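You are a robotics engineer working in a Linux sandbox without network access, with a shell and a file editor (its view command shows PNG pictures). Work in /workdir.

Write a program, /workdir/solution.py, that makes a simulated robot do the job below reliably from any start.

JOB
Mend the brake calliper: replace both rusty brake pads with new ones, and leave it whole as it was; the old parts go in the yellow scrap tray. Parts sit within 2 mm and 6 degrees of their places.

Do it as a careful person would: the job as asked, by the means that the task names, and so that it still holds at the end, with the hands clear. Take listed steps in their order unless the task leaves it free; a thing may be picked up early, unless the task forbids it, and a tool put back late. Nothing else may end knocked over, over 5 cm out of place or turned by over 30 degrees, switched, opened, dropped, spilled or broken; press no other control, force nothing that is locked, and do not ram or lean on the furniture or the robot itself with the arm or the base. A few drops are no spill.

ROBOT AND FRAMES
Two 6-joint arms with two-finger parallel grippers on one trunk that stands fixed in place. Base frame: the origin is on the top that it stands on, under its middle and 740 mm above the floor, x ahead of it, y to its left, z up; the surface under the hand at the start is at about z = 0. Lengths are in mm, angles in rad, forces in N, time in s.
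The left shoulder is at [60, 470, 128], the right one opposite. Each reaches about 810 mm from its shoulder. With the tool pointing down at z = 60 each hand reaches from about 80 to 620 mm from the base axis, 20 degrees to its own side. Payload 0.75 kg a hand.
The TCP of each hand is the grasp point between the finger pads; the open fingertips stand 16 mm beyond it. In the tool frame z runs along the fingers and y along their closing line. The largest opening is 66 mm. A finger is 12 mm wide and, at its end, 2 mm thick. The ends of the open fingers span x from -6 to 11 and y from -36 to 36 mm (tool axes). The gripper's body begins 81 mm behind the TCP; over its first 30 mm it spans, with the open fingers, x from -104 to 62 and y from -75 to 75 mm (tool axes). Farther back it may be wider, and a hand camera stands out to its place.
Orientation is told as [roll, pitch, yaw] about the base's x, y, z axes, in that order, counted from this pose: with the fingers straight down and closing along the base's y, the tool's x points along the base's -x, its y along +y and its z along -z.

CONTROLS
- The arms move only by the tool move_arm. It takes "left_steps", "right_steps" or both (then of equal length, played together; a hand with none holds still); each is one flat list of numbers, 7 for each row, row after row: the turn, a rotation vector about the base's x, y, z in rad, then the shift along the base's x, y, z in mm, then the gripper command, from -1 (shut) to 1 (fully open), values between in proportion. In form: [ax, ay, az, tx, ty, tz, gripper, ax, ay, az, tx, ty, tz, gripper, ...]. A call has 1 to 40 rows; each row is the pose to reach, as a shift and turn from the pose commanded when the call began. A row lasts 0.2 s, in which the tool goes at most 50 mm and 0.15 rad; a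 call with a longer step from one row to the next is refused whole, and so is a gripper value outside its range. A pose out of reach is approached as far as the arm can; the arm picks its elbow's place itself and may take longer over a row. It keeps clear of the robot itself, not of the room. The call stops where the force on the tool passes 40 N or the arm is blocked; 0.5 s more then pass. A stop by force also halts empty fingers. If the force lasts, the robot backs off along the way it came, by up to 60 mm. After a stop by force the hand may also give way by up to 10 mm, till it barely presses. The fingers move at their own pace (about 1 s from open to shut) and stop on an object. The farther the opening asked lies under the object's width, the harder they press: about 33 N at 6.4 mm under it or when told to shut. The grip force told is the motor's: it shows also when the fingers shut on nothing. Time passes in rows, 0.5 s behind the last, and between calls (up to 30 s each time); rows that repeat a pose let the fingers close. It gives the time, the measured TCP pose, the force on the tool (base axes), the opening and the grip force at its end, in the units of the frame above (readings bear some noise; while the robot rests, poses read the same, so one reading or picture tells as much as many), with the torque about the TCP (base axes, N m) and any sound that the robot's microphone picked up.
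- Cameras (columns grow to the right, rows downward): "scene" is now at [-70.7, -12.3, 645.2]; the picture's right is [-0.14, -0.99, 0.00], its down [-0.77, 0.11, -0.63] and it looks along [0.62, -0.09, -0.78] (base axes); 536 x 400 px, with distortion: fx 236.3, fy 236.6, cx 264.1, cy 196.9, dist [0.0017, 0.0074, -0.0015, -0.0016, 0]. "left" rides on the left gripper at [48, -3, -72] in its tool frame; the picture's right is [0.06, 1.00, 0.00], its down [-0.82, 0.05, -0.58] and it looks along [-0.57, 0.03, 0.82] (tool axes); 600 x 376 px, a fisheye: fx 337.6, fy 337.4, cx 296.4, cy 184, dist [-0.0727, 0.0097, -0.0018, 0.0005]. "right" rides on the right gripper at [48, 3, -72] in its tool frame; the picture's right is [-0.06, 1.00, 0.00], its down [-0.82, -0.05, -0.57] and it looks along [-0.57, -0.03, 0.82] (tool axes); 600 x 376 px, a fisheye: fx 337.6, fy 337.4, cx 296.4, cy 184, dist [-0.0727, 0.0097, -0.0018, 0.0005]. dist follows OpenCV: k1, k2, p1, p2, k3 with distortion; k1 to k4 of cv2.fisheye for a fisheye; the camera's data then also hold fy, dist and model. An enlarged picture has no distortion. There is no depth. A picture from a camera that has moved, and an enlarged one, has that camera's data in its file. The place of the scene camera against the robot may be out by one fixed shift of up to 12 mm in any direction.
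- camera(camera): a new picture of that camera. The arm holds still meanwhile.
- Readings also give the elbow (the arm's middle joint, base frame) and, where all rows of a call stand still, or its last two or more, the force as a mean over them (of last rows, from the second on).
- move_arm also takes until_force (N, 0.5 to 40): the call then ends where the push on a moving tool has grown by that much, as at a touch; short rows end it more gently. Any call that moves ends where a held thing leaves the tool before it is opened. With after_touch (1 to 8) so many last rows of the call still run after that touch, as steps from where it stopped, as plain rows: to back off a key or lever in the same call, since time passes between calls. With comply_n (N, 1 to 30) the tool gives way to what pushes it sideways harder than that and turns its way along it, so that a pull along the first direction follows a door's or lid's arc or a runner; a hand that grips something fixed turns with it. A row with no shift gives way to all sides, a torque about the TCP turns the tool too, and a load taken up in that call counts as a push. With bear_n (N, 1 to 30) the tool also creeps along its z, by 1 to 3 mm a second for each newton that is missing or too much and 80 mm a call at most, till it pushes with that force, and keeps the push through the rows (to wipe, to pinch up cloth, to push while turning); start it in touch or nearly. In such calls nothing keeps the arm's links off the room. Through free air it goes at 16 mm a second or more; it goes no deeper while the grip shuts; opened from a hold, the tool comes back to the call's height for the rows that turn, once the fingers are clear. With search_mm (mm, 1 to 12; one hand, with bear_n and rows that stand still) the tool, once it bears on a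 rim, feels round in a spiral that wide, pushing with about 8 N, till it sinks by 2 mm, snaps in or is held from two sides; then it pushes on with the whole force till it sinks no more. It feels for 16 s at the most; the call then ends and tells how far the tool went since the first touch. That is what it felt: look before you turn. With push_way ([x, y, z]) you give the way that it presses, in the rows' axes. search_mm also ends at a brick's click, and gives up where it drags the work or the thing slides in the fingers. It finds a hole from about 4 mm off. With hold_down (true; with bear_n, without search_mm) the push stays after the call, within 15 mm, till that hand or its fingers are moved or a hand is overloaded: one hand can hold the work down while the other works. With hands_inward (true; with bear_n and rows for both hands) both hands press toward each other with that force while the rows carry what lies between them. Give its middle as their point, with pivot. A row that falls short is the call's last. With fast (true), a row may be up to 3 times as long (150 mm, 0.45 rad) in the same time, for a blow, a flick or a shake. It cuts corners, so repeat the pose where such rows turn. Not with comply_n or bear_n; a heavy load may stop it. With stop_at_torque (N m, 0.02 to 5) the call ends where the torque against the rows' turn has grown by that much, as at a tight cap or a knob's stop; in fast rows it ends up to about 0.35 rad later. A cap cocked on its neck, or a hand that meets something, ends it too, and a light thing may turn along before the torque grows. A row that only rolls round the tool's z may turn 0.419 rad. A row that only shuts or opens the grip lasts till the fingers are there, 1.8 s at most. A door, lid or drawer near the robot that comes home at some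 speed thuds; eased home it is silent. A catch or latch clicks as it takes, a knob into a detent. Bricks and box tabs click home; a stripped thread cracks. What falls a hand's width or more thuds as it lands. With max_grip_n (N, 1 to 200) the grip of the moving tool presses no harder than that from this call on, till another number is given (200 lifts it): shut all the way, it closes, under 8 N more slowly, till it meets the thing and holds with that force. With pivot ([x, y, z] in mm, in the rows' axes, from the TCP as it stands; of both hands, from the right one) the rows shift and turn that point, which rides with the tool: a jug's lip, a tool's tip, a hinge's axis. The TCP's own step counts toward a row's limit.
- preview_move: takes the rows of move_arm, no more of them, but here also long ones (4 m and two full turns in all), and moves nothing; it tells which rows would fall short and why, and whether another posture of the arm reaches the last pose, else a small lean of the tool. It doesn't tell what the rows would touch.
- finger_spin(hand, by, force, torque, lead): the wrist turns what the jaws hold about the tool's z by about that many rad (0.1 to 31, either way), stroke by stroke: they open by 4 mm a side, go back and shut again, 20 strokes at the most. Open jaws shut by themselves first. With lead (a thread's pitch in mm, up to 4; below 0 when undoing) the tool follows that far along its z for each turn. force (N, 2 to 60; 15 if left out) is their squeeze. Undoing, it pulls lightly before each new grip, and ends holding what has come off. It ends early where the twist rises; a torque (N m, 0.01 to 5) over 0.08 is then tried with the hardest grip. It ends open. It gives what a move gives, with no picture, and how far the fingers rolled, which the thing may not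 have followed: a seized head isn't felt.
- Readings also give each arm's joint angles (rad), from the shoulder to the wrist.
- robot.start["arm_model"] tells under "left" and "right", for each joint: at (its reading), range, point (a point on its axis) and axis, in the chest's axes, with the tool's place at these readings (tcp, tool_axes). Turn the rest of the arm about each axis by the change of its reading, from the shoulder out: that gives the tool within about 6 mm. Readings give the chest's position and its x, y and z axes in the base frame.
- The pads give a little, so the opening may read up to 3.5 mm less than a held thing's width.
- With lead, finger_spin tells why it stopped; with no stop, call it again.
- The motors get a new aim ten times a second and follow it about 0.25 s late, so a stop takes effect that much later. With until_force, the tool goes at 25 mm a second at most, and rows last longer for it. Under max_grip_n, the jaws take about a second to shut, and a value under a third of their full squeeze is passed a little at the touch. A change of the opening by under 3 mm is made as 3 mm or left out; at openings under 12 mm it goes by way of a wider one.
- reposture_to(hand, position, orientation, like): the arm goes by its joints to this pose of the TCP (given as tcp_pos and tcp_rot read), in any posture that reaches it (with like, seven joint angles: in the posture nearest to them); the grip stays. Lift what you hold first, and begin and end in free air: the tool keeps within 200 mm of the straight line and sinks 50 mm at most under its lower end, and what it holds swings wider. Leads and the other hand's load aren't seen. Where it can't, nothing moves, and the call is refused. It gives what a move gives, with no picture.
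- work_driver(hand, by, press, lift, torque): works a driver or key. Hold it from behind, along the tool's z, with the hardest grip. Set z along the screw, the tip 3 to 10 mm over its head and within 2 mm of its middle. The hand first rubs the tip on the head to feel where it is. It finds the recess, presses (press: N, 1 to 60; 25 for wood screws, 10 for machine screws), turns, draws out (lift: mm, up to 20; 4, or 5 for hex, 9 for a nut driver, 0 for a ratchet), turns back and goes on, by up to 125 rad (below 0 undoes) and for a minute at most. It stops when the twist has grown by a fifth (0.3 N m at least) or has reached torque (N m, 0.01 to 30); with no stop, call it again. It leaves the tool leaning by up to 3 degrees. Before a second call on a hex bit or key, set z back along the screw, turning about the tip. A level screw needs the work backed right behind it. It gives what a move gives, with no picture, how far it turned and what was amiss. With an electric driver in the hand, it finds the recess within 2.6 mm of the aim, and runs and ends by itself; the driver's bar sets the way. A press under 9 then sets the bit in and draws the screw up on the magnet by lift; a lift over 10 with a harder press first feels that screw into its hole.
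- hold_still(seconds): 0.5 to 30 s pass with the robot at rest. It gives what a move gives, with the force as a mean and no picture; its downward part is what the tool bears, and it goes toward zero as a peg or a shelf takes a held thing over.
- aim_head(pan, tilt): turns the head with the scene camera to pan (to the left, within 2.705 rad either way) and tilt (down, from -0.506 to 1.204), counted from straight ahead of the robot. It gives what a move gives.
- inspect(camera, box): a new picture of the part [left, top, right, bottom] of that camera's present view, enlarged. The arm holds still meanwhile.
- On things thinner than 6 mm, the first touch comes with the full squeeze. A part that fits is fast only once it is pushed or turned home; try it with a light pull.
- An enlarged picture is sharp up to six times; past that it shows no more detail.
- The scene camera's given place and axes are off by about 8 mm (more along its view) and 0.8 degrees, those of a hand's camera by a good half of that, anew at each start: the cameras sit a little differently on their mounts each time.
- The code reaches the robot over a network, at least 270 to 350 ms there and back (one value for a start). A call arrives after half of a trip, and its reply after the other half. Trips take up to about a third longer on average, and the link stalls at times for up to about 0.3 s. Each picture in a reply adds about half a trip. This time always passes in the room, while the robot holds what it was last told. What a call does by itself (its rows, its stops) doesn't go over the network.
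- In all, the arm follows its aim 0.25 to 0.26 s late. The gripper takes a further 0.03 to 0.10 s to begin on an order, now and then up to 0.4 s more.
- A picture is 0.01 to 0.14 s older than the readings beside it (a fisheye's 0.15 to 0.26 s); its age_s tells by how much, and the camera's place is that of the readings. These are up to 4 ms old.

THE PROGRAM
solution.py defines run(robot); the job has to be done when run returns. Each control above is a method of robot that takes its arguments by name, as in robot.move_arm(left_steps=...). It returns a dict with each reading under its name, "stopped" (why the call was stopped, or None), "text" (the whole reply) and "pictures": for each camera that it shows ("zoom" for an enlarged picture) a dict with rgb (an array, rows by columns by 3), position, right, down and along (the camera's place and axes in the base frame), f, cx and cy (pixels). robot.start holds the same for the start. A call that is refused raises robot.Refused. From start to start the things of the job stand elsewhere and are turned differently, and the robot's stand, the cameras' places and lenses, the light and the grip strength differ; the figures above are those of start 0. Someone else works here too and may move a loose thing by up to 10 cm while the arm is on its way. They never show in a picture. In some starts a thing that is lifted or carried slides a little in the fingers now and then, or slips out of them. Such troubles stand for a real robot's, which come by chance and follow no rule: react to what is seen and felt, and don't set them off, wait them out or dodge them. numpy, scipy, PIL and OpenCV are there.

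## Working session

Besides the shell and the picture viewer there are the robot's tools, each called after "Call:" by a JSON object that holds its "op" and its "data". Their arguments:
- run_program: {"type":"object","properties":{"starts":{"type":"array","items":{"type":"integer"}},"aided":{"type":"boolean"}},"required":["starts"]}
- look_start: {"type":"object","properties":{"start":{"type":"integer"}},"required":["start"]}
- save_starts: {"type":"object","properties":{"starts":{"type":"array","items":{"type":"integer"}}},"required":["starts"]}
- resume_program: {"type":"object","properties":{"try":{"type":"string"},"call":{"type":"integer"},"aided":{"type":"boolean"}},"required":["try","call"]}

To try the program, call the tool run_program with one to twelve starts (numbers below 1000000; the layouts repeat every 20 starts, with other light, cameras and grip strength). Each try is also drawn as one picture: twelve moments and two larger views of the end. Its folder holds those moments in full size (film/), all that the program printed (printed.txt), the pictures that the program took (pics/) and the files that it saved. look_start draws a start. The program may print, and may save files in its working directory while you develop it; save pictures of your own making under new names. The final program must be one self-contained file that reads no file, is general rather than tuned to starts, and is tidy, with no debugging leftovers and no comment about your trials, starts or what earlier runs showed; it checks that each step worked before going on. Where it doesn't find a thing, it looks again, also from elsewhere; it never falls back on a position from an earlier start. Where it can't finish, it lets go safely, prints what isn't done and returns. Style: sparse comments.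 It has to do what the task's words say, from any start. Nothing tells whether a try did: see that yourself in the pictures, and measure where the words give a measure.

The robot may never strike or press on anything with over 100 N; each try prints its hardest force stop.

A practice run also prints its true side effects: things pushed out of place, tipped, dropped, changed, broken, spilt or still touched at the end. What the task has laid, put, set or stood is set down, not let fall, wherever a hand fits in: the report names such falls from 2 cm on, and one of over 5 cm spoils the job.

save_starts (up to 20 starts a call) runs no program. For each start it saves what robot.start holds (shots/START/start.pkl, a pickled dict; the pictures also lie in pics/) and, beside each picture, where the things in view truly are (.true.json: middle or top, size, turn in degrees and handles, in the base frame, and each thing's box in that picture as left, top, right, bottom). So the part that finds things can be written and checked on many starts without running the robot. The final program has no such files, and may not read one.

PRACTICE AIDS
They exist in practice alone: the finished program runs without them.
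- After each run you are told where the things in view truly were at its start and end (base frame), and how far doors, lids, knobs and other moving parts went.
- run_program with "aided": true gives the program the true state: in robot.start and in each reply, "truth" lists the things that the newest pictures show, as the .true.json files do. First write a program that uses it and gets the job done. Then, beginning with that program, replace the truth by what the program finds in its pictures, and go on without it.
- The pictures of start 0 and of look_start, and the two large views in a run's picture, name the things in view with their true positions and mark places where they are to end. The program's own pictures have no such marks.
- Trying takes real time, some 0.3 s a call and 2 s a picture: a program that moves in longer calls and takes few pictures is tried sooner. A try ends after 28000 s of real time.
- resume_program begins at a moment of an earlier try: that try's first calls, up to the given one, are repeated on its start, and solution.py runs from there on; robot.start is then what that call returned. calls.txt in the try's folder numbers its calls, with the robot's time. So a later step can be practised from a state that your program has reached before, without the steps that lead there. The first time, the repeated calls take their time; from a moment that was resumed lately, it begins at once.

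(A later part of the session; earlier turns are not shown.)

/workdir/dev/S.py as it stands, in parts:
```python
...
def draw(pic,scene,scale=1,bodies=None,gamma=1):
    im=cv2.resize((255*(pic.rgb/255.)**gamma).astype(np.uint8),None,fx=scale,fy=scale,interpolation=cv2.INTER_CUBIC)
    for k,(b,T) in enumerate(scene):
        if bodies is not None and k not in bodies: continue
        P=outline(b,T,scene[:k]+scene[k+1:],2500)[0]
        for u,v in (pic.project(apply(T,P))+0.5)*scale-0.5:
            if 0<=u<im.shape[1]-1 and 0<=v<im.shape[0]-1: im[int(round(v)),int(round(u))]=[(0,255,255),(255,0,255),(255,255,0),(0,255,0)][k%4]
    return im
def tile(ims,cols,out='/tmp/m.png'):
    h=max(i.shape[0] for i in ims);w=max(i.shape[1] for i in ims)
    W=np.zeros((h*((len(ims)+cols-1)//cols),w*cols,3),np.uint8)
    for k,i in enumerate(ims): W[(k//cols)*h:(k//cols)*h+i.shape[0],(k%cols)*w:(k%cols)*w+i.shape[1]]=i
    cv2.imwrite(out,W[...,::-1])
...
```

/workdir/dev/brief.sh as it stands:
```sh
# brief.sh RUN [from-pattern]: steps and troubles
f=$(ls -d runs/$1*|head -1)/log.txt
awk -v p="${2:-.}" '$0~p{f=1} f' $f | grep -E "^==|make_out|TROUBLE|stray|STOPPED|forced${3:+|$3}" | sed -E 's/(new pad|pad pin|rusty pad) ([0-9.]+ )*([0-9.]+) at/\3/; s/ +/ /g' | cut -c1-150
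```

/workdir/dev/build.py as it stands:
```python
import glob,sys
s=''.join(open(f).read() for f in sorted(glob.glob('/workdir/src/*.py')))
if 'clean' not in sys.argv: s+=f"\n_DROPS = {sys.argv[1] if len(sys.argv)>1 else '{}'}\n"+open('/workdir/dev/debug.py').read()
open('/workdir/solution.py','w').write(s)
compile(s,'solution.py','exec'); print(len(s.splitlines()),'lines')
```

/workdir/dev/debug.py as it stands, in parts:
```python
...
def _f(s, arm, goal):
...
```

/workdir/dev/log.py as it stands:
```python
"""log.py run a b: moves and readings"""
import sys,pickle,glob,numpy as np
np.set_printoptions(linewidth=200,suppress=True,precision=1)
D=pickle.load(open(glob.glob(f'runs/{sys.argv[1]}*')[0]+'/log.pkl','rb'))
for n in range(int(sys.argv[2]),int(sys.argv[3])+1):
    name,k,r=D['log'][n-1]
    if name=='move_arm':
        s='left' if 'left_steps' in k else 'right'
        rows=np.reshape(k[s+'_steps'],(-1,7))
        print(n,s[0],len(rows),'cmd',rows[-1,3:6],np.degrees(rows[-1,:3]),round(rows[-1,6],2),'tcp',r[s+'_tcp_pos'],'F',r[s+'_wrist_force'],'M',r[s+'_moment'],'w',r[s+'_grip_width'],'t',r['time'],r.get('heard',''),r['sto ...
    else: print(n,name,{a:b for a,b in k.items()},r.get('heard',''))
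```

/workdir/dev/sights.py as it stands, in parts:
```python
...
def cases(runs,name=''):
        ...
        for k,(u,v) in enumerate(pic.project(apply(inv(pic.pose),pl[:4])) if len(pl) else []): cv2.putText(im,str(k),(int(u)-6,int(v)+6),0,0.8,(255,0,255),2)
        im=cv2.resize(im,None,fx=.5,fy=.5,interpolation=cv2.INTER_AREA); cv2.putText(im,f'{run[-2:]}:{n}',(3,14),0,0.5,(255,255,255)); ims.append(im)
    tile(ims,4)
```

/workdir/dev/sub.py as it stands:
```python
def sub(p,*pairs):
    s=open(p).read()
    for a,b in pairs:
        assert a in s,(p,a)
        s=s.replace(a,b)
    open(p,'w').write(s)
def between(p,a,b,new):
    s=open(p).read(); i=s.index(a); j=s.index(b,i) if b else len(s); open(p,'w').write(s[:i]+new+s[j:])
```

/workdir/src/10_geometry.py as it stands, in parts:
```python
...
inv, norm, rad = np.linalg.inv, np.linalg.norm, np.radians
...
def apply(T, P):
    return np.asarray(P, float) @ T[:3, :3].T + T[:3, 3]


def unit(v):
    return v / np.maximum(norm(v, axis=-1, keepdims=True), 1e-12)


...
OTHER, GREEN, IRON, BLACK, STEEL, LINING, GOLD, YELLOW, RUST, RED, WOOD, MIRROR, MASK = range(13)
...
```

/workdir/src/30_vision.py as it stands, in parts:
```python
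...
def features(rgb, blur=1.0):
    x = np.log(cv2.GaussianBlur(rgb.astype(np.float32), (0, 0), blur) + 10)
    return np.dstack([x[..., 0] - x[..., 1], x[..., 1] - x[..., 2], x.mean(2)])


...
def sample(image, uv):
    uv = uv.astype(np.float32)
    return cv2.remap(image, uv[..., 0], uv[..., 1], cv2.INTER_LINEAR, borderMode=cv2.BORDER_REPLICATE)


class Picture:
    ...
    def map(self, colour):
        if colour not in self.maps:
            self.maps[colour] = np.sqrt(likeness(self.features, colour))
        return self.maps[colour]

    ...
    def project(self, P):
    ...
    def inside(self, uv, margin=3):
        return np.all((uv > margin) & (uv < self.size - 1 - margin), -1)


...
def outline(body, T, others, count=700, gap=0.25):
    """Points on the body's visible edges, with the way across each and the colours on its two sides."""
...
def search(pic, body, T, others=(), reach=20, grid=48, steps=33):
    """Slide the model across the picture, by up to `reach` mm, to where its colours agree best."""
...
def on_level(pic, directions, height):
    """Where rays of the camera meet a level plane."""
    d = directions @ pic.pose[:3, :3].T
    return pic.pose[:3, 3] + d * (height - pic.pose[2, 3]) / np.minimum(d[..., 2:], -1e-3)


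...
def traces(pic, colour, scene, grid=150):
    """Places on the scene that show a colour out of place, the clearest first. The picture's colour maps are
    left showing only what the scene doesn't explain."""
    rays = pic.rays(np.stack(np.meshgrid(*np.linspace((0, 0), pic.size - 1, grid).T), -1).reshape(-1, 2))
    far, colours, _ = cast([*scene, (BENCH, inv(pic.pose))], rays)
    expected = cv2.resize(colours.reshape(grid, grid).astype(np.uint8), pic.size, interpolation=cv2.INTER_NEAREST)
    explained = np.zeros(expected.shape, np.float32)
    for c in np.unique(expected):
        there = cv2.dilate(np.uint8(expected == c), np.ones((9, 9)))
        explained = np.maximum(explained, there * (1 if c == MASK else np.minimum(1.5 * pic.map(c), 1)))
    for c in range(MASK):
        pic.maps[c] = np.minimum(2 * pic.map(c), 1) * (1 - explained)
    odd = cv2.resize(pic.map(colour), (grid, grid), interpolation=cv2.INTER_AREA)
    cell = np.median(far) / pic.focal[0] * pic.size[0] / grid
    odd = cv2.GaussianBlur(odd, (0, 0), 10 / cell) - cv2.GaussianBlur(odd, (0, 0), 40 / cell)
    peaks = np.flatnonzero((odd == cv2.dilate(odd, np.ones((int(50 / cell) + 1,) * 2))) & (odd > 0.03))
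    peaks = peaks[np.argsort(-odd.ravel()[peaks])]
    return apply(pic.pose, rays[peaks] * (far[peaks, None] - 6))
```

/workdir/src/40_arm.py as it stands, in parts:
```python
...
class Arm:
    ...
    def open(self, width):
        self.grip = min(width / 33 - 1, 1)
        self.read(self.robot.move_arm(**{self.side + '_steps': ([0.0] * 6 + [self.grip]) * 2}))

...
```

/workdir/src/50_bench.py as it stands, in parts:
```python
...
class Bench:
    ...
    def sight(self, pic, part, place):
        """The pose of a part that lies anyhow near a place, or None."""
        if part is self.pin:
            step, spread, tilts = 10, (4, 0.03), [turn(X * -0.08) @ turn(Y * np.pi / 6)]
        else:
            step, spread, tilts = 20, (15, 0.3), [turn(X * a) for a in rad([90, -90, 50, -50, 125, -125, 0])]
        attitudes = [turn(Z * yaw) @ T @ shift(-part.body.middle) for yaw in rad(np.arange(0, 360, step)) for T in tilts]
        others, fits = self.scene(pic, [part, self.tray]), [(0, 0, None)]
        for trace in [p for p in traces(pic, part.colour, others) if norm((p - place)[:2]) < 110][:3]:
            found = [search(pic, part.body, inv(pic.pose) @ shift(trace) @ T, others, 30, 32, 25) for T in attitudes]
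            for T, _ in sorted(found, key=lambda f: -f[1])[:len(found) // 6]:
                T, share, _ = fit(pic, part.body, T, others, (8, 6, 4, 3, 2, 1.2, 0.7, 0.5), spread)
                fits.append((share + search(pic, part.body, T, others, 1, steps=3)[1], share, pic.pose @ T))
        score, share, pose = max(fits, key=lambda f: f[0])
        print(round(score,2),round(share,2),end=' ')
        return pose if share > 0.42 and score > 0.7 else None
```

```bash
cd /workdir && cat > /tmp/s2.py <<'EOF'
import sys; sys.path.insert(0,'dev')
from sights import *
ims=[]
for run,n,pic,F,part in cases('021','pin'):
    if (run[-1],n) not in [('3',64),('3',67),('3',286),('3',347),('3',394),('4',369),('1',366),('1',371)]: continue
    pl=traces(pic,part.colour,F.others); m=pic.maps[STEEL]; pic.maps={}
    import io,contextlib
    fits=[]; _f=fit
    import S
    def ff(*a,**k):
        r=_f(*a,**k); fits.append(r); return r
    S.fit=ff
    T=F.sight(pic,part,on_level(pic,Z,15)); S.fit=_f
    best=max(fits,key=lambda f:f[1]) if fits else None
    im=draw(pic,[(part.body,best[0])] if best else [])
    for k,(u,v) in enumerate(pic.project(apply(inv(pic.pose),pl[:5])) if len(pl) else []): cv2.putText(im,str(k),(int(u)-6,int(v)+6),0,0.8,(255,0,255),2)
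    im=cv2.resize(im,None,fx=.65,fy=.65,interpolation=cv2.INTER_AREA); cv2.putText(im,f'{run[-2:]}:{n}',(3,14),0,0.5,(255,255,255)); ims.append(im)
tile(ims,4)
EOF
python3 /tmp/s2.py
```

```text
0.66 0.58 0 0 0.77 0.38 0.76 0.66 0.71 0.6 0.75 0.7 0.64 0.56 0.68 0.52 
```

View /tmp/m.png

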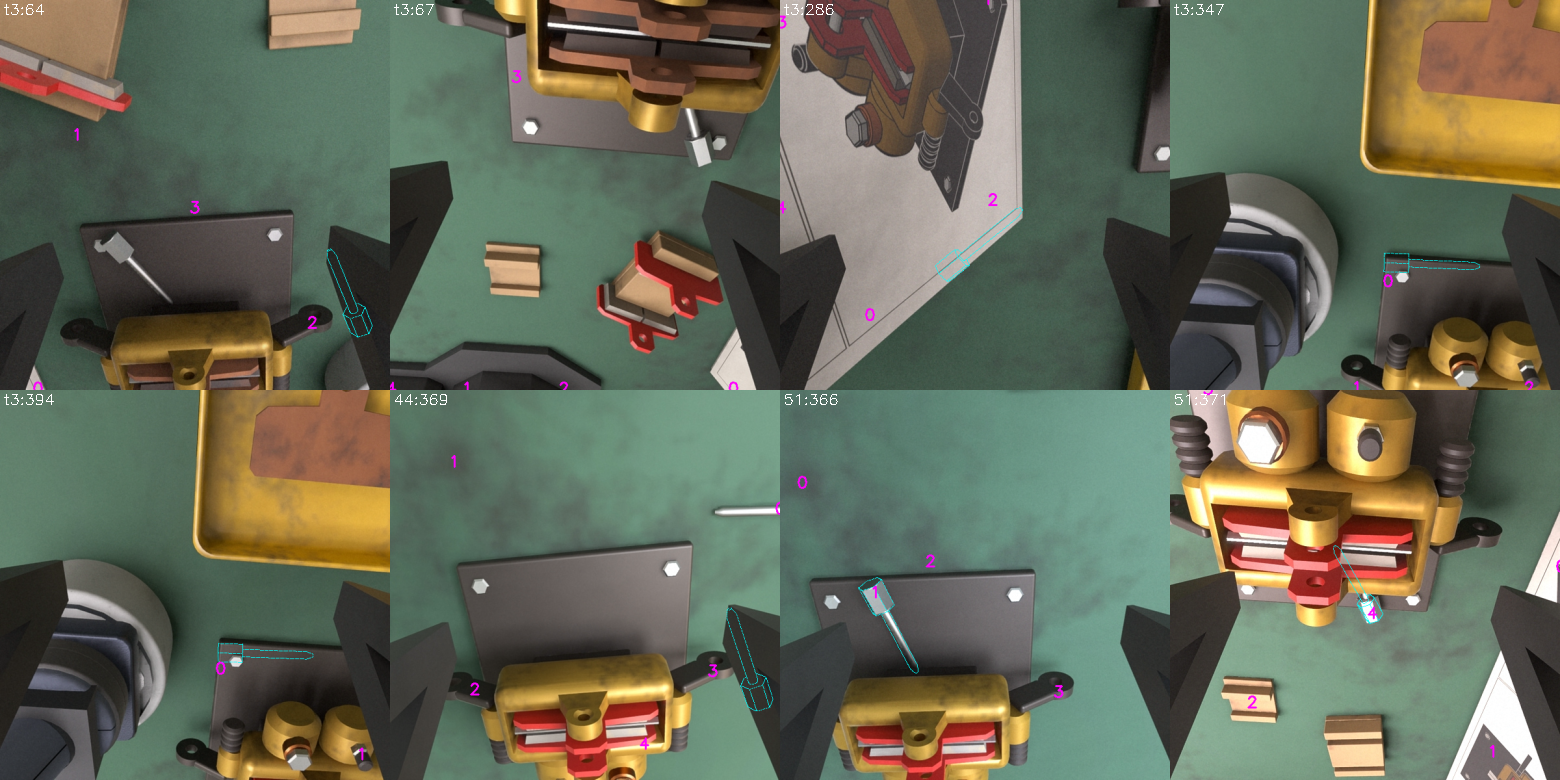

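```bash
cd /workdir && cat > /tmp/e3.py <<'EOF'
import sys; sys.path.insert(0,'dev')
from sub import sub, between
sub('src/30_vision.py',
("""        explained = np.maximum(explained, there * (1 if c == MASK else np.minimum(1.5 * pic.map(c), 1)))
""","""        plain = pic.features[..., 2] < np.median(pic.features[expected == c, 2]) + (0.35 if c == IRON else 9)
        explained = np.maximum(explained, there * (1 if c == MASK else plain * np.minimum(1.5 * pic.map(c), 1)))
"""))
sub('src/50_bench.py',
("""                fits.append((share + search(pic, part.body, T, others, 1, steps=3)[1], share, pic.pose @ T))
""","""                shown = pic.inside(pic.project(apply(T, outline(part.body, T, others)[0]))).sum()
                share *= min(2 * shown / max(len(outline(part.body, T, ())[0]), 1), 1)
                colour = search(pic, part.body, T, others, 1, steps=3)[1]
                fits.append((share + (glint(pic, T) if part is self.pin else colour), share, pic.pose @ T))
"""))
open('src/30_vision.py','a').write('''
def glint(pic, T):
    """How much brighter than both its surroundings the shaft of a pin at this pose is, along most of its length."""
    across = unit(np.cross(T[:3, 1], T[:3, 3]))
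    P = apply(T, np.outer(np.arange(3, 42, 2), Y))[:, None] + np.outer([-5, -1.5, -0.75, 0, 0.75, 1.5, 5], across)
    light = sample(pic.features[..., 2], pic.project(P))
    return np.clip(np.percentile(light[:, 1:-1].max(1) - light[:, [0, -1]].max(1), 35), -0.5, 0.5)

''')
EOF
python3 /tmp/e3.py; time python3 dev/sights.py 021 pin 2>&1 | cut -c1-100 | grep -v "^0 0"
```

```text
0.96 0.46 021_start3 64 pad pin 5 [ 179.13 -123.68   15.78] 5
0.39 0.38 021_start3 286 pad pin 7 None 3
0.61 0.34 021_start3 289 pad pin 6 None 3
0.16 0.14 021_start3 291 pad pin 3 None 2
0.15 0.15 021_start3 293 pad pin 3 None 2
0.15 0.11 021_start3 295 pad pin 6 None 2
0.43 0.35 021_start3 300 pad pin 3 None 4
0.4 0.39 021_start3 333 pad pin 7 None 3
0.65 0.37 021_start3 336 pad pin 7 None 4
0.21 0.2 021_start3 338 pad pin 4 None 3
0.15 0.15 021_start3 340 pad pin 3 None 2
0.16 0.12 021_start3 342 pad pin 6 None 2
0.39 0.17 021_start3 344 pad pin 2 None 2
0.41 0.34 021_start3 347 pad pin 3 None 4
0.38 0.35 021_start3 349 pad pin 1 None 2
0.39 0.38 021_start3 380 pad pin 7 None 3
0.61 0.36 021_start3 383 pad pin 6 None 4
0.2 0.2 021_start3 385 pad pin 4 None 3
0.15 0.15 021_start3 387 pad pin 3 None 2
0.17 0.12 021_start3 389 pad pin 6 None 2
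0.41 0.34 021_start3 394 pad pin 3 None 4
0.46 0.33 021_start3 396 pad pin 1 None 2
1.03 0.53 021_start44 64 pad pin 7 [243.42 -54.62  11.4 ] 4
0.26 0.28 021_start44 369 pad pin 6 None 4
0.12 0.12 021_start44 372 pad pin 6 None 2
1.19 0.69 021_start44 377 pad pin 3 [123.24 -52.99   4.89] 3
1.11 0.61 021_start44 379 pad pin 2 [123.04 -51.86   4.63] 3
1.08 0.58 021_start44 439 pad pin 1 [ 187.61 -218.77   11.77] 2
1.16 0.66 021_start51 64 pad pin 6 [ 319.8  -108.25    5.82] 4
1.13 0.63 021_start51 66 pad pin 4 [ 319.74 -106.73    2.02] 4
1.19 0.69 021_start51 270 pad pin 4 [ 333.86 -118.      4.42] 4
1.13 0.63 021_start51 325 pad pin 2 [200.62 -66.3    8.6 ] 3
1.09 0.59 021_start51 366 pad pin 4 [376.84 -31.4   18.71] 4
0.99 0.71 021_start51 369 pad pin 6 [377.68 -31.76  12.65] 4
0.33 0.28 021_start51 371 pad pin 9 None 3
1.08 0.58 021_start51 381 pad pin 7 [377.14 -31.9   18.37] 3
real	1m56.529s
user	2m10.079s
sys	0m2.617s
```

```bash
cd /workdir && timeout 500 python3 dev/sights.py 019,020,021 " pad" 2>&1 | cut -c1-100 | grep -v "^0 0"; sed -i '/print(round(score,2),round(share,2)/d' src/50_bench.py; python3 dev/build.py "{'remove_pin':(1,),'fit_pin':(1,),'seed':1}"
```

```text
1.57 0.8 019_start44 116 rusty pad 3 [222.34 286.13  14.08] 12
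1.47 0.8 019_start44 154 rusty pad 5 [218.17 202.45   9.44] 10
1.6 0.9 019_start44 194 new pad 7 [ 270.16 -101.38    8.65] 17
1.69 0.87 019_start44 234 new pad 3 [ 89.75 -58.77  11.99] 11
0.15 0.09 019_start44 350 new pad 3 None 5
1.38 0.59 019_start44 415 new pad 4 [114.42 -34.84   0.43] 11
1.59 0.82 020_start44 123 rusty pad 2 [220.88 299.35  10.92] 11
1.55 0.86 020_start44 164 rusty pad 3 [221.65 200.19  12.76] 5
1.71 0.9 020_start44 199 new pad 4 [284.77 -98.67   8.59] 10
1.55 0.86 020_start44 257 new pad 3 [ 181.32 -270.61    8.8 ] 17
1.79 0.93 020_start44 364 new pad 1 [ 291.31 -218.01   25.99] 6
1.6 0.82 020_start51 108 rusty pad 2 [331.81 296.7   12.24] 12
1.51 0.8 020_start51 148 rusty pad 4 [325.41 194.21  10.96] 11
0.4 0.29 020_start51 179 new pad 5 None 19
0.18 0.12 020_start51 243 new pad 4 None 7
1.72 0.96 021_start3 116 rusty pad 3 [130.42 198.32  10.9 ] 18
1.59 0.91 021_start3 162 rusty pad 3 [126.49 103.24  11.22] 6
1.57 0.8 021_start44 105 rusty pad 2 [222.52 303.3   11.  ] 13
0.98 0.46 021_start44 146 rusty pad 6 [225.06 192.41  -6.16] 13
1.09 0.57 021_start44 148 rusty pad 2 [224.   172.08 -13.75] 13
1.65 0.91 021_start44 151 rusty pad 1 [222.14 199.96   3.01] 6
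1.37 0.8 021_start51 103 rusty pad 1 [335.46 297.75  11.85] 6
1.52 0.85 021_start51 148 rusty pad 3 [331.62 196.39  11.32] 5
1476 lines
```

Call:
{"op": "run_program", "data": {"starts": [51,3,12]}}

```text
start 51: the program ran to its end; ended at 773 s after 527 calls; force stops 0; side effects: none; picture: runs/022_start51/film.png
truly, at the start (base frame, mm): new brake pad middle [368.0, -190.0, 31.0], turned 98.0 degrees; new brake pad middle [374.0, -237.0, 31.0], turned -82.0 degrees; pad pin middle [345.0, 23.0, 81.0], turned -90.0 degrees; rusty brake pad middle [345.0, 36.0, 66.0], turned 90.0 degrees; rusty brake pad middle [345.0, 24.0, 66.0], turned -90.0 degrees; yellow scrap tray top [325.0, 250.0, 4.0], turned -90.0 degrees; pin rest middle [275.0, -156.0, 7.0], turned -90.0 degrees; pad stand middle [371.0, -214.0, 10.0], turned -82.0 degrees; leaflet middle [568.0, -98.0, 133.0], turned -89.0 degrees; scrap tray middle [325.0, 250.0, 14.0], turned -90.0 degrees; roller weight middle [297.0, -516.0, 16.0], turned 0.0 degrees; roller weight middle [354.0, -516.0, 16.0], turned -180.0 degrees
truly, at the end (base frame, mm): new brake pad middle [345.0, 36.0, 65.0], turned 90.0 degrees; new brake pad middle [345.0, 24.0, 66.0], turned -90.0 degrees; pad pin middle [330.0, -8.0, 13.0], turned 131.0 degrees; rusty brake pad middle [326.0, 281.0, 8.0], turned 79.0 degrees; rusty brake pad middle [323.0, 220.0, 8.0], turned -92.0 degrees; yellow scrap tray top [325.0, 250.0, 4.0], turned -90.0 degrees; roller weight middle [297.0, -516.0, 16.0], turned 0.0 degrees; roller weight middle [297.0, -560.0, 16.0], turned 0.0 degrees; roller weight middle [354.0, -516.0, 16.0], turned -180.0 degrees; roller board middle [325.0, -560.0, 4.0], turned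 -90.0 degrees; roller weight middle [354.0, -560.0, 16.0], turned -180.0 degrees; roller weight middle [297.0, -604.0, 16.0], turned 0.0 degrees; slide guide middle [424.0, -500.0, 9.0], turned 0.0 degrees; scrap tray middle [325.0, 250.0, 14.0], turned -90.0 degrees; roller weight middle [354.0, -604.0, 16.0], turned -180.0 degrees; slide guide middle [424.0, -550.0, 9.0], turned 0.0 degrees
!! forced drop pad pin 53 0.84 [ 274.1 -129.2  140.7]
   TROUBLE 53 the held thing left the tool 
   TROUBLE 265 the pad pin was not gripped 
!! forced drop pad pin 371 0.82 [328.6 -63.4 137.1]
   TROUBLE 371 the held thing left the tool 
   TROUBLE 410 the pad pin was not gripped 
   TROUBLE 437 the right hand met something 
   TROUBLE 469 the right hand met something 
   TROUBLE 507 the pad pin was not gripped 
   TROUBLE 516 the pad pin is not where it was 0.12 0.12 0.12 0.06 0.06
   TROUBLE 525 the pad pin is not where it was 0.42 0.40 0.38 0.11 0.12
   TROUBLE 525 the pad pin is not where it was 0.42 0.40 0.38 0.11 0.12
Gave up: the pad pin is not where it was
Not done: pin back home
calls 527 pictures 141

start 3: the program ran to its end; ended at 1354 s after 934 calls; force stops 3, the hardest at 44 N; side effects: none; picture: runs/022_start3/film.png
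truly, at the start (base frame, mm): new brake pad middle [197.0, -232.0, 31.0], turned 66.0 degrees; new brake pad middle [178.0, -275.0, 31.0], turned -114.0 degrees; pad pin middle [145.0, -77.0, 81.0], turned -90.0 degrees; rusty brake pad middle [145.0, -64.0, 66.0], turned 90.0 degrees; rusty brake pad middle [145.0, -76.0, 66.0], turned -90.0 degrees; yellow scrap tray top [125.0, 150.0, 4.0], turned -90.0 degrees; leaflet middle [371.0, -180.0, 133.0], turned -90.0 degrees; spring bolt middle [175.0, 635.0, 15.0], turned -90.0 degrees; slide guide middle [224.0, -600.0, 9.0], turned 0.0 degrees; pad stand middle [188.0, -253.0, 10.0], turned -114.0 degrees; spring bolt middle [135.0, 635.0, 15.0], turned -90.0 degrees; roller weight middle [154.0, -616.0, 16.0], turned -180.0 degrees; slide guide middle [224.0, -650.0, 9.0], turned 0.0 degrees; bolt block middle [115.0, 635.0, 8.0], turned -90.0 degrees; spring bolt middle [95.0, 635.0, 15.0], turned -90.0 degrees; roller weight middle [97.0, -616.0, 16.0], turned 0.0 degrees
truly, at the end (base frame, mm): new brake pad middle [145.0, -64.0, 65.0], turned 90.0 degrees; new brake pad middle [145.0, -76.0, 66.0], turned -90.0 degrees; pad pin middle [164.0, -327.0, 5.0], turned -7.0 degrees; rusty brake pad middle [124.0, 119.0, 8.0], turned 99.0 degrees; rusty brake pad middle [125.0, 181.0, 8.0], turned -87.0 degrees; yellow scrap tray top [125.0, 150.0, 4.0], turned -90.0 degrees; slide guide middle [224.0, -600.0, 9.0], turned 0.0 degrees; pad stand middle [187.0, -254.0, 10.0], turned -114.0 degrees; spring bolt middle [175.0, 635.0, 15.0], turned -90.0 degrees; roller weight middle [154.0, -616.0, 16.0], turned -180.0 degrees; spring bolt middle [135.0, 635.0, 15.0], turned -90.0 degrees; slide guide middle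 [224.0, -650.0, 9.0], turned 0.0 degrees; leaflet middle [371.0, -180.0, 133.0], turned -90.0 degrees; roller weight middle [97.0, -616.0, 16.0], turned 0.0 degrees; bolt block middle [115.0, 635.0, 8.0], turned -90.0 degrees; spring bolt middle [95.0, 635.0, 15.0], turned -90.0 degrees
!! forced drop pad pin 52 0.35 [ 119.6 -193.   142.4]
   TROUBLE 52 the held thing left the tool 
   TROUBLE 382 the right hand could not be lined up 0.82 0.81 0.81
   STOPPED 408 move_arm stopped in row 3 (right hand): the force on the tool passed its limit at 40 N (the readings are from after the stop); the commanded pose is now the measured one
   TROUBLE 408 stopped in row 3 (right hand): the force on the tool passed its limit at 40 N (the readings are from after the stop); the commanded pose is now the measured one 
   STOPPED 426 move_arm stopped in row 3 (right hand): the force on the tool passed its limit at 41 N (the readings are from after the stop); the commanded pose is now the measured one
   TROUBLE 426 stopped in row 3 (right hand): the force on the tool passed its limit at 41 N (the readings are from after the stop); the commanded pose is now the measured one 
   TROUBLE 516 the right hand could not be lined up 0.80 0.78 0.80
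   TROUBLE 651 the right hand could not be lined up 0.57 0.56 0.59 0.57 0.35
   STOPPED 690 move_arm stopped in row 3 (right hand): the force on the tool passed its limit at 44 N (the readings are from after the stop); the commanded pose is now the measured one
   TROUBLE 690 stopped in row 3 (right hand): the force on the tool passed its limit at 44 N (the readings are from after the stop); the commanded pose is now the measured one 
   TROUBLE 796 the right hand could not be lined up 0.76 0.75 0.76
   TROUBLE 932 the right hand could not be lined up 0.63 0.58 0.61
   TROUBLE 932 the right hand could not be lined up 0.63 0.58 0.61
Gave up: the right hand could not be lined up
Not done: pin back home
calls 934 pictures 221

start 12: the program ran to its end; ended at 585 s after 383 calls; force stops 0; side effects: none; picture: runs/022_start12/film.png
truly, at the start (base frame, mm): new brake pad middle [370.0, -291.0, 31.0], turned 81.0 degrees; new brake pad middle [362.0, -338.0, 31.0], turned -99.0 degrees; pad pin middle [345.0, -77.0, 81.0], turned -90.0 degrees; rusty brake pad middle [345.0, -64.0, 66.0], turned 90.0 degrees; rusty brake pad middle [345.0, -76.0, 66.0], turned -90.0 degrees; yellow scrap tray top [325.0, 150.0, 4.0], turned -90.0 degrees; scrap tray middle [325.0, 150.0, 14.0], turned -90.0 degrees; pin rest middle [275.0, -256.0, 7.0], turned -90.0 degrees; pad stand middle [366.0, -314.0, 10.0], turned -99.0 degrees; leaflet middle [590.0, -93.0, 133.0], turned -84.0 degrees
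truly, at the end (base frame, mm): new brake pad middle [345.0, -64.0, 65.0], turned 90.0 degrees; new brake pad middle [346.0, -76.0, 66.0], turned -90.0 degrees; pad pin middle [345.0, -77.0, 81.0], turned 0.0 degrees; rusty brake pad middle [324.0, 177.0, 8.0], turned 88.0 degrees; rusty brake pad middle [325.0, 118.0, 8.0], turned -113.0 degrees; yellow scrap tray top [325.0, 150.0, 4.0], turned -90.0 degrees; pad stand middle [365.0, -316.0, 10.0], turned -99.0 degrees; pin rest middle [275.0, -256.0, 7.0], turned -90.0 degrees; spring bolt middle [255.0, 635.0, 15.0], turned -90.0 degrees; roller weight middle [296.0, -616.0, 16.0], turned 0.0 degrees; spring bolt middle [295.0, 635.0, 15.0], turned -90.0 degrees; spring bolt middle [335.0, 635.0, 15.0], turned -90.0 degrees; bolt block middle [315.0, 635.0, 8.0], turned -90.0 degrees; roller weight middle [354.0, -616.0, 16.0], turned -180.0 degrees; spring bolt middle [375.0, 635.0, 15.0], turned -90.0 degrees; roller weight middle [296.0, -660.0, 16.0], turned 0.0 degrees
!! forced drop pad pin 61 0.89 [ 282.5 -252.4  148.5]
   TROUBLE 61 the held thing left the tool 
!! forced drop pad pin 278 0.14 [ 331.7 -218.8  138.1]
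   TROUBLE 278 the held thing left the tool 
Done.
calls 383 pictures 116
```

```bash
cd /workdir && bash dev/brief.sh 022_start51 "== fit_pin" | head -50; echo; awk '$1>=250 && $1<=450' runs/022_start3/log.txt | grep -v push | sed -E 's/(new pad|pad pin|rusty pad) ([0-9.]+ )*([0-9.]+) at/\3/; s/ +/ /g' | cut -c1-130 | head -70
```

```text
== fit_pin 234
== pick_up 234
 stray grasp 12 [341.8 -93.7 -1.8] [ 9.5 -9.3 -88.2] room 4.2
 TROUBLE 265 the pad pin was not gripped 
== recover 265
== fit_pin 269
== pick_up 269
 stray grasp 5 [ 377.3 -106.4 3.5] [ 9.5 -9.2 -87.5] room 9.5
== lay 308
 323 make_out right pad pin [198.7 -45.3 0. ] True [197.7 -60.4 8.6] [-0.4 29.3 -1.8] None [0.24, 0.63]
== pick_up 323
 stray grasp 12 [197.4 -70.4 4.7] [12. -0.2 -1.6] room 10.7
!! forced drop pad pin 371 0.82 [328.6 -63.4 137.1]
 TROUBLE 371 the held thing left the tool 
== recover 371
== fit_pin 375
 377 make_out right pad pin [328.3 -38.1 0. ] True [353.8 -7.7 15.4] [-34.3 16.5 111.7] None [0.56, 0.7]
== pick_up 377
 stray grasp 5 [331.4 -18.7 9.8] [ -6.6 -13.4 127.1] room 2.3
 TROUBLE 410 the pad pin was not gripped 
== recover 410
== fit_pin 414
== pick_up 414
 stray grasp 5 [330.6 -19.2 7.8] [ -6.6 -13.3 126.2] room 2.1
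 TROUBLE 437 the right hand met something 
== recover 437
== fit_pin 440
== pick_up 440
 stray grasp 5 [330.5 -18.3 7.7] [ -6.6 -13.3 126.9] room 1.4
 TROUBLE 469 the right hand met something 
== recover 469
== fit_pin 472
== pick_up 472
 stray grasp 5 [330.5 -18.2 7.8] [ -6.6 -13.3 126.9] room 1.3
 TROUBLE 507 the pad pin was not gripped 
== recover 507
== fit_pin 511
== pick_up 511
 stray grasp 5 [330.5 -18.3 8.2] [ -7.6 -12.1 115.5] room -0.5
 TROUBLE 516 the pad pin is not where it was 0.12 0.12 0.12 0.06 0.06
== recover 516
== fit_pin 519
 522 make_out right pad pin [339. -14.2 0. ] True [351.5 -0.7 22. ] [-36.5 3.9 111.9] None [0.57, 0.57]
== pick_up 522
 stray grasp 5 [330.1 -12.3 12.3] [ -6.4 -13.6 129.3] room -2.8
 TROUBLE 525 the pad pin is not where it was 0.42 0.40 0.38 0.11 0.12
 TROUBLE 525 the pad pin is not where it was 0.42 0.40 0.38 0.11 0.12
== withdraw 525

 250 0.66 [ 165.9 -147.4 11.2] [ 7.7 -44.2 -16.1]
 253 0.64 [ 165.2 -147.9 12.3] [ 8.4 -43.2 -14.8]
 258 0.86 [ 165.2 -148.2 13. ] [ 8. -42.9 -14.7]
 263 0.86 [ 165.1 -148.1 12.8] [ 8.1 -42.8 -14.7]
 270 0.93 [ 13.6 -77.5 10.4] [ 8.3 -42.8 -13.8] in hand [-0. 11.4 6.4] [ 0.5 -42. -0. ]
 279 0.89 [ 13.7 -77.5 68.6] [ 8.1 -43.5 -14.2] in hand [-0. 10.9 7. ] [ 0.3 -43.1 -0. ]
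 282 0.97 [ 16.9 -268. 73.6] [ 1.8 -42.1 0.4] in hand [ 0.1 12. 4.2] [ 1.1 -42.8 -0.3]
 285 0.83 [ 20.4 -267.8 22.1] [ 1.8 -43.2 0.9] in hand [-0.3 11.6 4.6] [ 1.2 -43.1 -0.1]
 295 r pad stand True 0.73 tip [-28.8 113. 152.6] F [-0.4 1.2 -3.1] w 66.0
 295 make_out right pad pin [ 167.5 -324.7 0. ] True [ 170.6 -340.2 9.6] [ 0. 29.1 -1.3] None [0.32, 0.55]
 298 0.56 [ 171.2 -338.2 7.7] [ -3.1 -31.7 -0.4]
 312 0.60 [ 171.1 -337.5 6.6] [ -3.3 -31.9 -0.2]
 326 0.38 [ 171.1 -337.5 6.5] [ -3.5 -31.7 -0.3]
 340 0.78 [ 170.6 -338. 7.2] [ -3.6 -31.2 1.3]
 354 0.80 [ 170.8 -337.7 6.7] [ -3.6 -30.9 1.3]
 368 0.80 [ 170.8 -337.8 6.9] [ -3.6 -30.9 1.3]
 382 0.81 [ 170.8 -337.8 6.9] [ -3.6 -30.9 1.3]
 388 0.56 [ 170.9 -338.3 7.2] [ -3.6 -31.4 -0.3]
 391 0.44 [ 171.3 -338.1 7.7] [ -3.3 -31.3 -0.5]
 396 0.73 [ 171.1 -338.1 8. ] [ -3.2 -30.7 1.4]
 405 0.68 [ 171. -338.1 7.7] [ -3.3 -30.6 1.4]
 414 0.47 [ 171.2 -338.4 7.7] [ -3.8 -31.5 -0.3]
 417 0.44 [ 171.2 -338.2 7.5] [ -3.5 -31.2 -0.2]
 422 0.29 [ 171.6 -338.1 7.7] [ -3.4 -30.9 -0.4]
 432 0.35 [ 171. -338. 6.9] [ -3.4 -31.3 0. ]
 446 0.45 [ 171.2 -337.7 7. ] [ -3.3 -31.7 -0. ]
```

```bash
cd /workdir && python3 dev/log.py 022_start3 295 328 | cut -c1-150; python3 dev/log.py 022_start3 396 410 | cut -c1-150; python3 dev/log.py 022_start51 250 266 | cut -c1-150; python3 dev/show.py 022_start51 3 0.7 240,377,406 2>&1 | tail -1; grep -E "^ +(2[3-6][0-9]|3[7-9][0-9]|40[0-9]) pad pin" runs/022_start51/log.txt | sed -E 's/(new pad|pad pin|rusty pad) ([0-9.]+ )*([0-9.]+) at/\3/; s/ +/ /g'
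```

```text
295 inspect {'camera': 'right', 'box': [162, 0, 412, 250]} 
296 r 4 cmd [  -6.    12.8 -103.1] [11.3  2.2  0.3] -0.33 tcp [167.7, -355.1, 70.0] F [-1.0, 2.2, 2.6] M [-0.08, -0.03, -0.05] w 21.8 t 507.4  
297 inspect {'camera': 'right', 'box': [212, 54, 341, 183]} 
298 inspect {'camera': 'right', 'box': [212, 54, 341, 183]} 
299 r 4 cmd [  0.1   3.  -31.6] [ 0.5 -0.1  0.9] -0.33 tcp [169.7, -353.7, 50.1] F [0.1, 0.7, 2.9] M [-0.12, 0.09, 0.01] w 21.8 t 510.8  
300 r 2 cmd [ -1.    1.2 -11.8] [-0.1 -0.2  0.1] -0.33 tcp [169.7, -353.8, 49.9] F [0.6, 0.5, 3.5] M [-0.1, 0.06, 0.01] w 21.8 t 512.0  
301 r 2 cmd [-0.7  0.7 -6.9] [-0.1 -0.1 -0. ] -0.33 tcp [169.7, -353.8, 49.9] F [1.0, -0.1, 3.2] M [-0.08, 0.04, 0.01] w 21.8 t 513.4  
302 r 2 cmd [-0.7  0.7 -6.9] [-0.1 -0.1  0.1] -0.33 tcp [169.7, -353.8, 49.9] F [1.5, 2.0, 2.6] M [-0.1, 0.05, 0.04] w 21.8 t 514.7  
303 r 2 cmd [-0.7  0.7 -6.9] [-0.1 -0.1  0.1] -0.33 tcp [169.7, -353.8, 49.9] F [0.8, 0.9, 2.5] M [-0.11, 0.03, 0.06] w 21.8 t 516.0  
304 r 2 cmd [-0.7  0.7 -6.9] [-0.1 -0.1  0.1] -0.33 tcp [169.7, -353.8, 49.9] F [1.6, 0.0, 2.8] M [-0.13, 0.04, 0.05] w 21.8 t 517.3  
305 r 2 cmd [-0.7  0.7 -6.9] [-0.1 -0.1  0.1] -0.33 tcp [169.7, -353.8, 49.9] F [0.9, 0.0, 3.2] M [-0.09, 0.07, 0.02] w 21.8 t 518.7  
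306 r 2 cmd [-0.7  0.7 -6.9] [-0.1 -0.1  0.1] -0.33 tcp [169.7, -353.8, 49.9] F [0.9, 0.5, 3.5] M [-0.12, 0.09, 0.05] w 21.8 t 520.0  
307 r 2 cmd [-0.7  0.7 -6.9] [-0.1 -0.1  0.1] -0.33 tcp [169.7, -353.8, 49.9] F [0.9, -0.5, 3.0] M [-0.07, 0.05, 0.01] w 21.8 t 521.3  
308 r 2 cmd [-0.7  0.7 -6.9] [-0.1 -0.1  0.1] -0.33 tcp [169.7, -353.8, 49.9] F [1.2, 0.3, 3.0] M [-0.11, 0.02, 0.04] w 21.8 t 522.6  
309 r 2 cmd [-0.7  0.7 -6.9] [-0.1 -0.1  0.1] -0.33 tcp [169.7, -353.8, 49.9] F [0.4, 0.3, 2.8] M [-0.08, 0.06, 0.03] w 21.8 t 523.9  
310 r 2 cmd [-0.7  0.7 -6.9] [-0.1 -0.1  0.1] -0.33 tcp [169.7, -353.8, 49.9] F [0.6, 1.1, 2.0] M [-0.09, 0.02, 0.02] w 21.8 t 525.2  
311 inspect {'camera': 'right', 'box': [214, 73, 349, 209]} 
312 inspect {'camera': 'right', 'box': [214, 73, 349, 209]} 
313 r 2 cmd [-0.8  1.5 -8. ] [-0.  -0.1  0.2] -0.33 tcp [169.7, -353.8, 49.9] F [0.6, -0.3, 3.6] M [-0.1, 0.07, 0.03] w 21.8 t 528.1  
314 r 2 cmd [-0.8  1.2 -7.6] [-0.1 -0.1  0.2] -0.33 tcp [169.7, -353.8, 49.9] F [1.4, 0.1, 3.8] M [-0.09, 0.06, 0.01] w 21.8 t 529.4  
315 r 2 cmd [-0.8  1.2 -7.6] [-0.1 -0.1  0.2] -0.33 tcp [169.7, -353.8, 49.9] F [0.6, 0.6, 3.5] M [-0.1, 0.05, 0.03] w 21.8 t 530.7  
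316 r 2 cmd [-0.8  1.2 -7.6] [-0.1 -0.1  0.2] -0.33 tcp [169.7, -353.8, 49.9] F [0.0, 0.0, 2.7] M [-0.1, 0.05, 0.06] w 21.8 t 532.0  
317 r 2 cmd [-0.8  1.2 -7.6] [-0.1 -0.1  0.2] -0.33 tcp [169.7, -353.8, 49.9] F [1.0, 0.7, 3.0] M [-0.08, 0.01, 0.02] w 21.8 t 533.2  
318 r 2 cmd [-0.8  1.2 -7.6] [-0.1 -0.1  0.2] -0.33 tcp [169.7, -353.8, 49.9] F [0.9, 0.9, 3.1] M [-0.06, 0.08, 0.01] w 21.8 t 534.5  
319 r 2 cmd [-0.8  1.2 -7.6] [-0.1 -0.1  0.2] -0.33 tcp [169.6, -353.8, 49.9] F [0.4, 0.1, 3.1] M [-0.09, 0.1, 0.03] w 21.8 t 535.8  
320 r 2 cmd [-0.7  1.2 -7.6] [-0.1 -0.1  0.2] -0.33 tcp [169.6, -353.8, 49.9] F [1.0, 0.1, 3.3] M [-0.06, 0.09, 0.05] w 21.8 t 537.1  
321 r 2 cmd [-0.7  1.2 -7.6] [-0.1 -0.1  0.2] -0.33 tcp [169.6, -353.8, 49.9] F [0.3, 0.3, 2.7] M [-0.09, 0.06, 0.05] w 21.8 t 538.5  
322 r 2 cmd [-0.7  1.2 -7.6] [-0.1 -0.1  0.2] -0.33 tcp [169.6, -353.8, 49.9] F [0.6, 1.2, 3.1] M [-0.1, 0.07, 0.03] w 21.8 t 539.7  
323 r 2 cmd [-0.7  1.2 -7.6] [-0.1 -0.1  0.2] -0.33 tcp [169.6, -353.8, 49.9] F [0.9, 0.1, 3.3] M [-0.1, 0.04, 0.01] w 21.8 t 541.0  
324 r 2 cmd [-0.7  1.2 -7.6] [-0.1 -0.1  0.2] -0.33 tcp [169.6, -353.8, 49.9] F [1.2, 0.8, 3.0] M [-0.08, 0.06, 0.05] w 21.8 t 542.3  
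325 inspect {'camera': 'right', 'box': [215, 74, 349, 208]} 
326 inspect {'camera': 'right', 'box': [215, 74, 349, 208]} 
327 r 2 cmd [-0.7  1.1 -7.6] [-0.1 -0.1  0.1] -0.33 tcp [169.6, -353.8, 49.9] F [1.3, 0.6, 2.5] M [-0.07, 0.07, 0.01] w 21.8 t 545.4  
328 r 2 cmd [-0.7  1.1 -7.6] [-0.1 -0.1  0.1] -0.33 tcp [169.6, -353.8, 49.9] F [1.9, 0.4, 2.8] M [-0.1, 0.07, 0.05] w 21.8 t 546.7  
396 inspect {'camera': 'right', 'box': [184, 46, 363, 225]} 
397 r 1 cmd [2.6 1.2 1.1] [-0.   0.2  1.4] -0.55 tcp [168.0, -329.4, 22.5] F [-3.2, -0.5, -0.9] M [0.0, -0.06, -0.06] w 14.8 t 634.7  
398 r 1 cmd [0.2 0.9 1.7] [ 0.1 -0.2  0.1] -0.55 tcp [167.2, -329.8, 22.8] F [-3.2, -1.2, -2.0] M [0.02, -0.06, -0.01] w 14.8 t 635.8  
399 r 1 cmd [0.1 0.2 0.8] [ 0.2 -0.5  0.1] -0.55 tcp [168.0, -330.7, 22.8] F [1.5, -0.5, -3.6] M [-0.01, 0.03, 0.07] w 14.8 t 636.9  
400 r 1 cmd [-0.2  0.5  0.3] [ 0.2 -0.1  0.2] -0.55 tcp [168.8, -328.4, 24.2] F [2.6, -0.1, -1.5] M [-0.02, 0.11, 0.1] w 14.8 t 637.9  
401 r 1 cmd [-1.6 -2.7 -2.6] [-0.5  0.7 -0.1] -0.55 tcp [168.1, -328.0, 24.2] F [0.4, 2.5, 0.9] M [-0.01, 0.08, -0.02] w 14.8 t 639.1  
402 r 1 cmd [-0.6 -1.6 -1.4] [-0.3  0.3 -0.1] -0.55 tcp [167.9, -328.2, 23.8] F [-1.2, 1.5, 1.5] M [0.06, -0.03, -0.14] w 14.8 t 640.2  
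403 r 1 cmd [-0.1 -1.1 -0.6] [-0.2  0.1 -0. ] -0.55 tcp [167.5, -329.0, 23.0] F [1.1, 2.6, 1.1] M [0.08, -0.04, -0.02] w 14.8 t 641.2  
404 inspect {'camera': 'right', 'box': [180, 47, 359, 226]} 
405 inspect {'camera': 'right', 'box': [180, 47, 359, 226]} 
406 r 2 cmd [-0.8 -0.9 -4. ] [-0.1  0.2 -0.1] -0.55 tcp [166.8, -331.5, 19.4] F [-0.5, 1.8, 3.8] M [0.0, -0.03, -0.08] w 14.8 t 644.0  
407 r 3 cmd [ 1.4  3.5 -2.1] [ 0.3 -0.3  0.4] -0.55 tcp [166.7, -331.3, 16.2] F [-4.7, -5.6, 14.7] M [-0.18, -0.17, -0.12] w 14.0 t 645.6  
408 r 3 cmd [-1.4 -0.1 -4.1] [-0.2  0.2 -0.1] -0.55 tcp [166.7, -331.2, 16.2] F [-1.8, -2.2, 6.1] M [-0.02, -0.11, 0.03] w 14.2 t 647.4  stopped in ro
409 hold_still {'seconds': 1} 
410 hold_still {'seconds': 1} 
250 r 1 cmd [-0.3 -1.5  1.3] [-0.   0.1 -0.1] -0.33 tcp [352.0, -104.4, 26.2] F [3.9, 6.8, -1.4] M [-0.02, -0.02, -0.09] w 21.6 t 391.8  
251 r 1 cmd [1.1 0.3 2.3] [ 0.2 -0.1 -0.1] -0.33 tcp [351.5, -105.3, 26.1] F [2.3, 4.7, -2.5] M [0.08, -0.08, -0.04] w 21.6 t 392.9  
252 r 1 cmd [1.  1.1 1.9] [ 0.2 -0.2 -0.2] -0.33 tcp [351.8, -105.1, 26.2] F [1.6, 2.5, -2.9] M [-0.06, 0.04, 0.06] w 21.6 t 393.9  
253 r 1 cmd [0.5 0.4 1.3] [ 0.1 -0.1 -0.2] -0.33 tcp [351.7, -105.3, 26.1] F [0.9, 0.5, -3.7] M [0.09, -0.01, 0.06] w 21.6 t 395.0  
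254 r 1 cmd [0.3 0.3 1.1] [ 0.1 -0.1 -0.1] -0.33 tcp [351.8, -105.8, 26.5] F [-0.6, -0.2, -3.9] M [0.05, 0.0, 0.08] w 21.6 t 396.0  
255 r 1 cmd [-0.6 -1.1 -0.8] [0.  0.1 0.1] -0.33 tcp [352.0, -105.6, 26.9] F [1.9, 3.1, -4.0] M [-0.07, 0.09, 0.04] w 21.6 t 397.0  
256 inspect {'camera': 'right', 'box': [237, 104, 381, 248]} 
257 inspect {'camera': 'right', 'box': [237, 104, 381, 248]} 
258 r 1 cmd [-1.5 -0.8 -0.9] [-0.2  0.1  1.1] -0.33 tcp [352.8, -104.1, 29.3] F [4.6, 7.3, -2.4] M [-0.03, 0.06, -0.16] w 21.6 t 399.3  
259 r 1 cmd [-1.1 -0.8 -3.9] [-0.5  0.3  0.3] -0.33 tcp [351.5, -105.0, 27.6] F [4.3, 5.8, -1.0] M [-0.11, -0.01, -0.11] w 21.6 t 400.4  
260 inspect {'camera': 'right', 'box': [235, 103, 380, 248]} 
261 inspect {'camera': 'right', 'box': [235, 103, 380, 248]} 
262 r 2 cmd [ 0.3  1.1 -5.9] [-0.2  0.1 -0.3] -0.33 tcp [351.8, -104.0, 26.8] F [0.5, -0.2, 1.7] M [-0.04, -0.01, 0.1] w 21.6 t 402.9  
263 r 2 cmd [ 0.2 -0.6 -2.1] [-0.2  0.1 -0.1] -0.33 tcp [351.8, -103.8, 26.6] F [-2.4, -0.8, 1.5] M [0.08, -0.1, 0.03] w 21.6 t 404.1  
264 r 1 cmd [0.8 2.3 5.3] [ 0.8 -0.3  0.2] -0.33 tcp [351.1, -103.9, 26.2] F [-0.8, -2.0, -0.4] M [0.1, -0.09, 0.02] w 21.6 t 405.1  
265 r 2 cmd [0. 0. 0.] [0. 0. 0.] -1.0 tcp [352.8, -102.8, 30.7] F [-1.0, -1.6, 0.3] M [-0.02, -0.05, -0.08] w 0.0 t 406.6  
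266 hold_still {'seconds': 1} 
 238 0.77 [ 364.5 -106.7 8.9] [ 19.3 27.8 -87. ]
 241 0.47 [ 365.3 -106.9 8.5] [ 19.8 27.4 -86.8]
 245 0.48 [ 365.7 -107.2 8.1] [ 18.5 26.9 -87.7]
 257 0.80 [ 365.4 -106.9 8.4] [ 19.9 27.2 -86.7]
 261 0.80 [ 365.3 -106.9 8.4] [ 19.9 27.2 -86.7]
 380 0.77 [352.9 -8.6 14.9] [-34. 13.5 110.6]
 387 0.81 [352.9 -8.8 14.9] [-34. 13.3 110.5]
 401 0.78 [353. -8.6 14.5] [-33.7 14. 110.7]
 406 0.78 [353. -8.5 14.2] [-33.8 13.9 110.6]
```

```bash
cd /workdir && python3 dev/log.py 022_start51 404 411 | cut -c1-150; python3 dev/log.py 022_start51 426 437 | cut -c1-150; python3 dev/show.py 022_start51 3 0.7 377,379,405 2>&1 | tail -1
```

```text
404 r 1 cmd [-0.1  0.6  0.4] [ 0.1 -0.1  0. ] -0.55 tcp [319.5, -22.1, 27.5] F [-3.0, -7.6, 1.3] M [0.29, -0.06, 0.33] w 14.5 t 590.6  
405 inspect {'camera': 'right', 'box': [207, 3, 418, 214]} 
406 inspect {'camera': 'right', 'box': [207, 3, 418, 214]} 
407 r 2 cmd [ -0.9  -5.2 -15.5] [-1.3  0.8 -0. ] -0.55 tcp [319.4, -22.1, 27.6] F [-5.7, -11.2, 9.7] M [0.59, -0.18, 0.4] w 14.3 t 593.1  
408 r 2 cmd [-0.2 -2.6 -4.8] [-0.6  0.4 -0.1] -0.55 tcp [319.4, -22.0, 27.5] F [-5.5, -10.8, 12.5] M [0.79, -0.16, 0.36] w 14.1 t 594.4  
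409 r 1 cmd [1.5 1.2 7.8] [ 0.5 -0.6  0.1] -0.55 tcp [319.5, -22.0, 27.4] F [-2.0, -5.0, 8.6] M [0.44, -0.11, 0.23] w 14.3 t 595.5  
410 r 2 cmd [0. 0. 0.] [0. 0. 0.] -1.0 tcp [320.8, -17.8, 28.8] F [-0.2, -0.8, 1.8] M [-0.1, 0.0, -0.02] w 0.0 t 596.9  
411 hold_still {'seconds': 1} 
426 r 1 cmd [1.5 1.1 3. ] [ 0.5 -0.3 -0.2] -0.55 tcp [317.1, -22.2, 24.9] F [-2.2, -1.9, -3.0] M [-0.13, -0.09, 0.23] w 14.8 t 619.1  
427 r 1 cmd [1.4 0.9 2.2] [ 0.4 -0.2 -0.2] -0.55 tcp [317.1, -22.1, 24.9] F [-6.4, -12.3, -4.1] M [0.19, -0.15, 0.15] w 14.8 t 620.1  
428 r 1 cmd [1.4 0.8 1.7] [ 0.3 -0.2 -0.2] -0.55 tcp [317.1, -22.1, 25.1] F [-7.1, -8.9, -1.6] M [-0.01, -0.19, 0.35] w 14.6 t 621.2  
429 r 1 cmd [1.3 0.8 1.5] [ 0.4 -0.1 -0.2] -0.55 tcp [317.1, -22.0, 25.0] F [-8.0, -12.1, -3.7] M [0.31, -0.36, 0.29] w 14.6 t 622.2  
430 r 1 cmd [1.4 0.7 1.6] [ 0.4 -0.1 -0.2] -0.55 tcp [317.1, -22.0, 25.0] F [-9.7, -14.5, -4.1] M [0.23, -0.41, 0.51] w 14.6 t 623.3  
431 r 1 cmd [1.4 0.7 1.6] [ 0.4 -0.1 -0.2] -0.55 tcp [317.0, -22.0, 25.1] F [-7.6, -9.4, -4.7] M [-0.23, -0.37, 0.48] w 14.6 t 624.3  
432 r 1 cmd [1.4 0.7 1.5] [ 0.4 -0.1 -0.2] -0.55 tcp [316.7, -21.9, 24.9] F [-8.6, -9.6, -3.6] M [-0.19, -0.37, 0.3] w 14.3 t 625.4  
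433 r 1 cmd [1.7 0.6 1.7] [ 0.3 -0.3 -0. ] -0.55 tcp [316.6, -21.8, 24.9] F [-9.9, -11.6, -4.8] M [-0.03, -0.38, 0.41] w 14.3 t 626.4  
434 inspect {'camera': 'right', 'box': [210, 0, 426, 216]} 
435 inspect {'camera': 'right', 'box': [210, 0, 426, 216]} 
436 r 1 cmd [1.7 0.7 1.5] [ 0.3 -0.2 -0. ] -0.55 tcp [316.6, -21.8, 24.9] F [-12.4, -13.6, -4.9] M [0.22, -0.36, 0.51] w 14.3 t 628.7  
437 r 1 cmd [1.7 0.7 1.6] [ 0.3 -0.2 -0. ] -0.55 tcp [316.6, -21.8, 24.9] F [-16.7, -23.7, -5.1] M [0.56, -0.57, 0.53] w 14.3 t 629.8  
```

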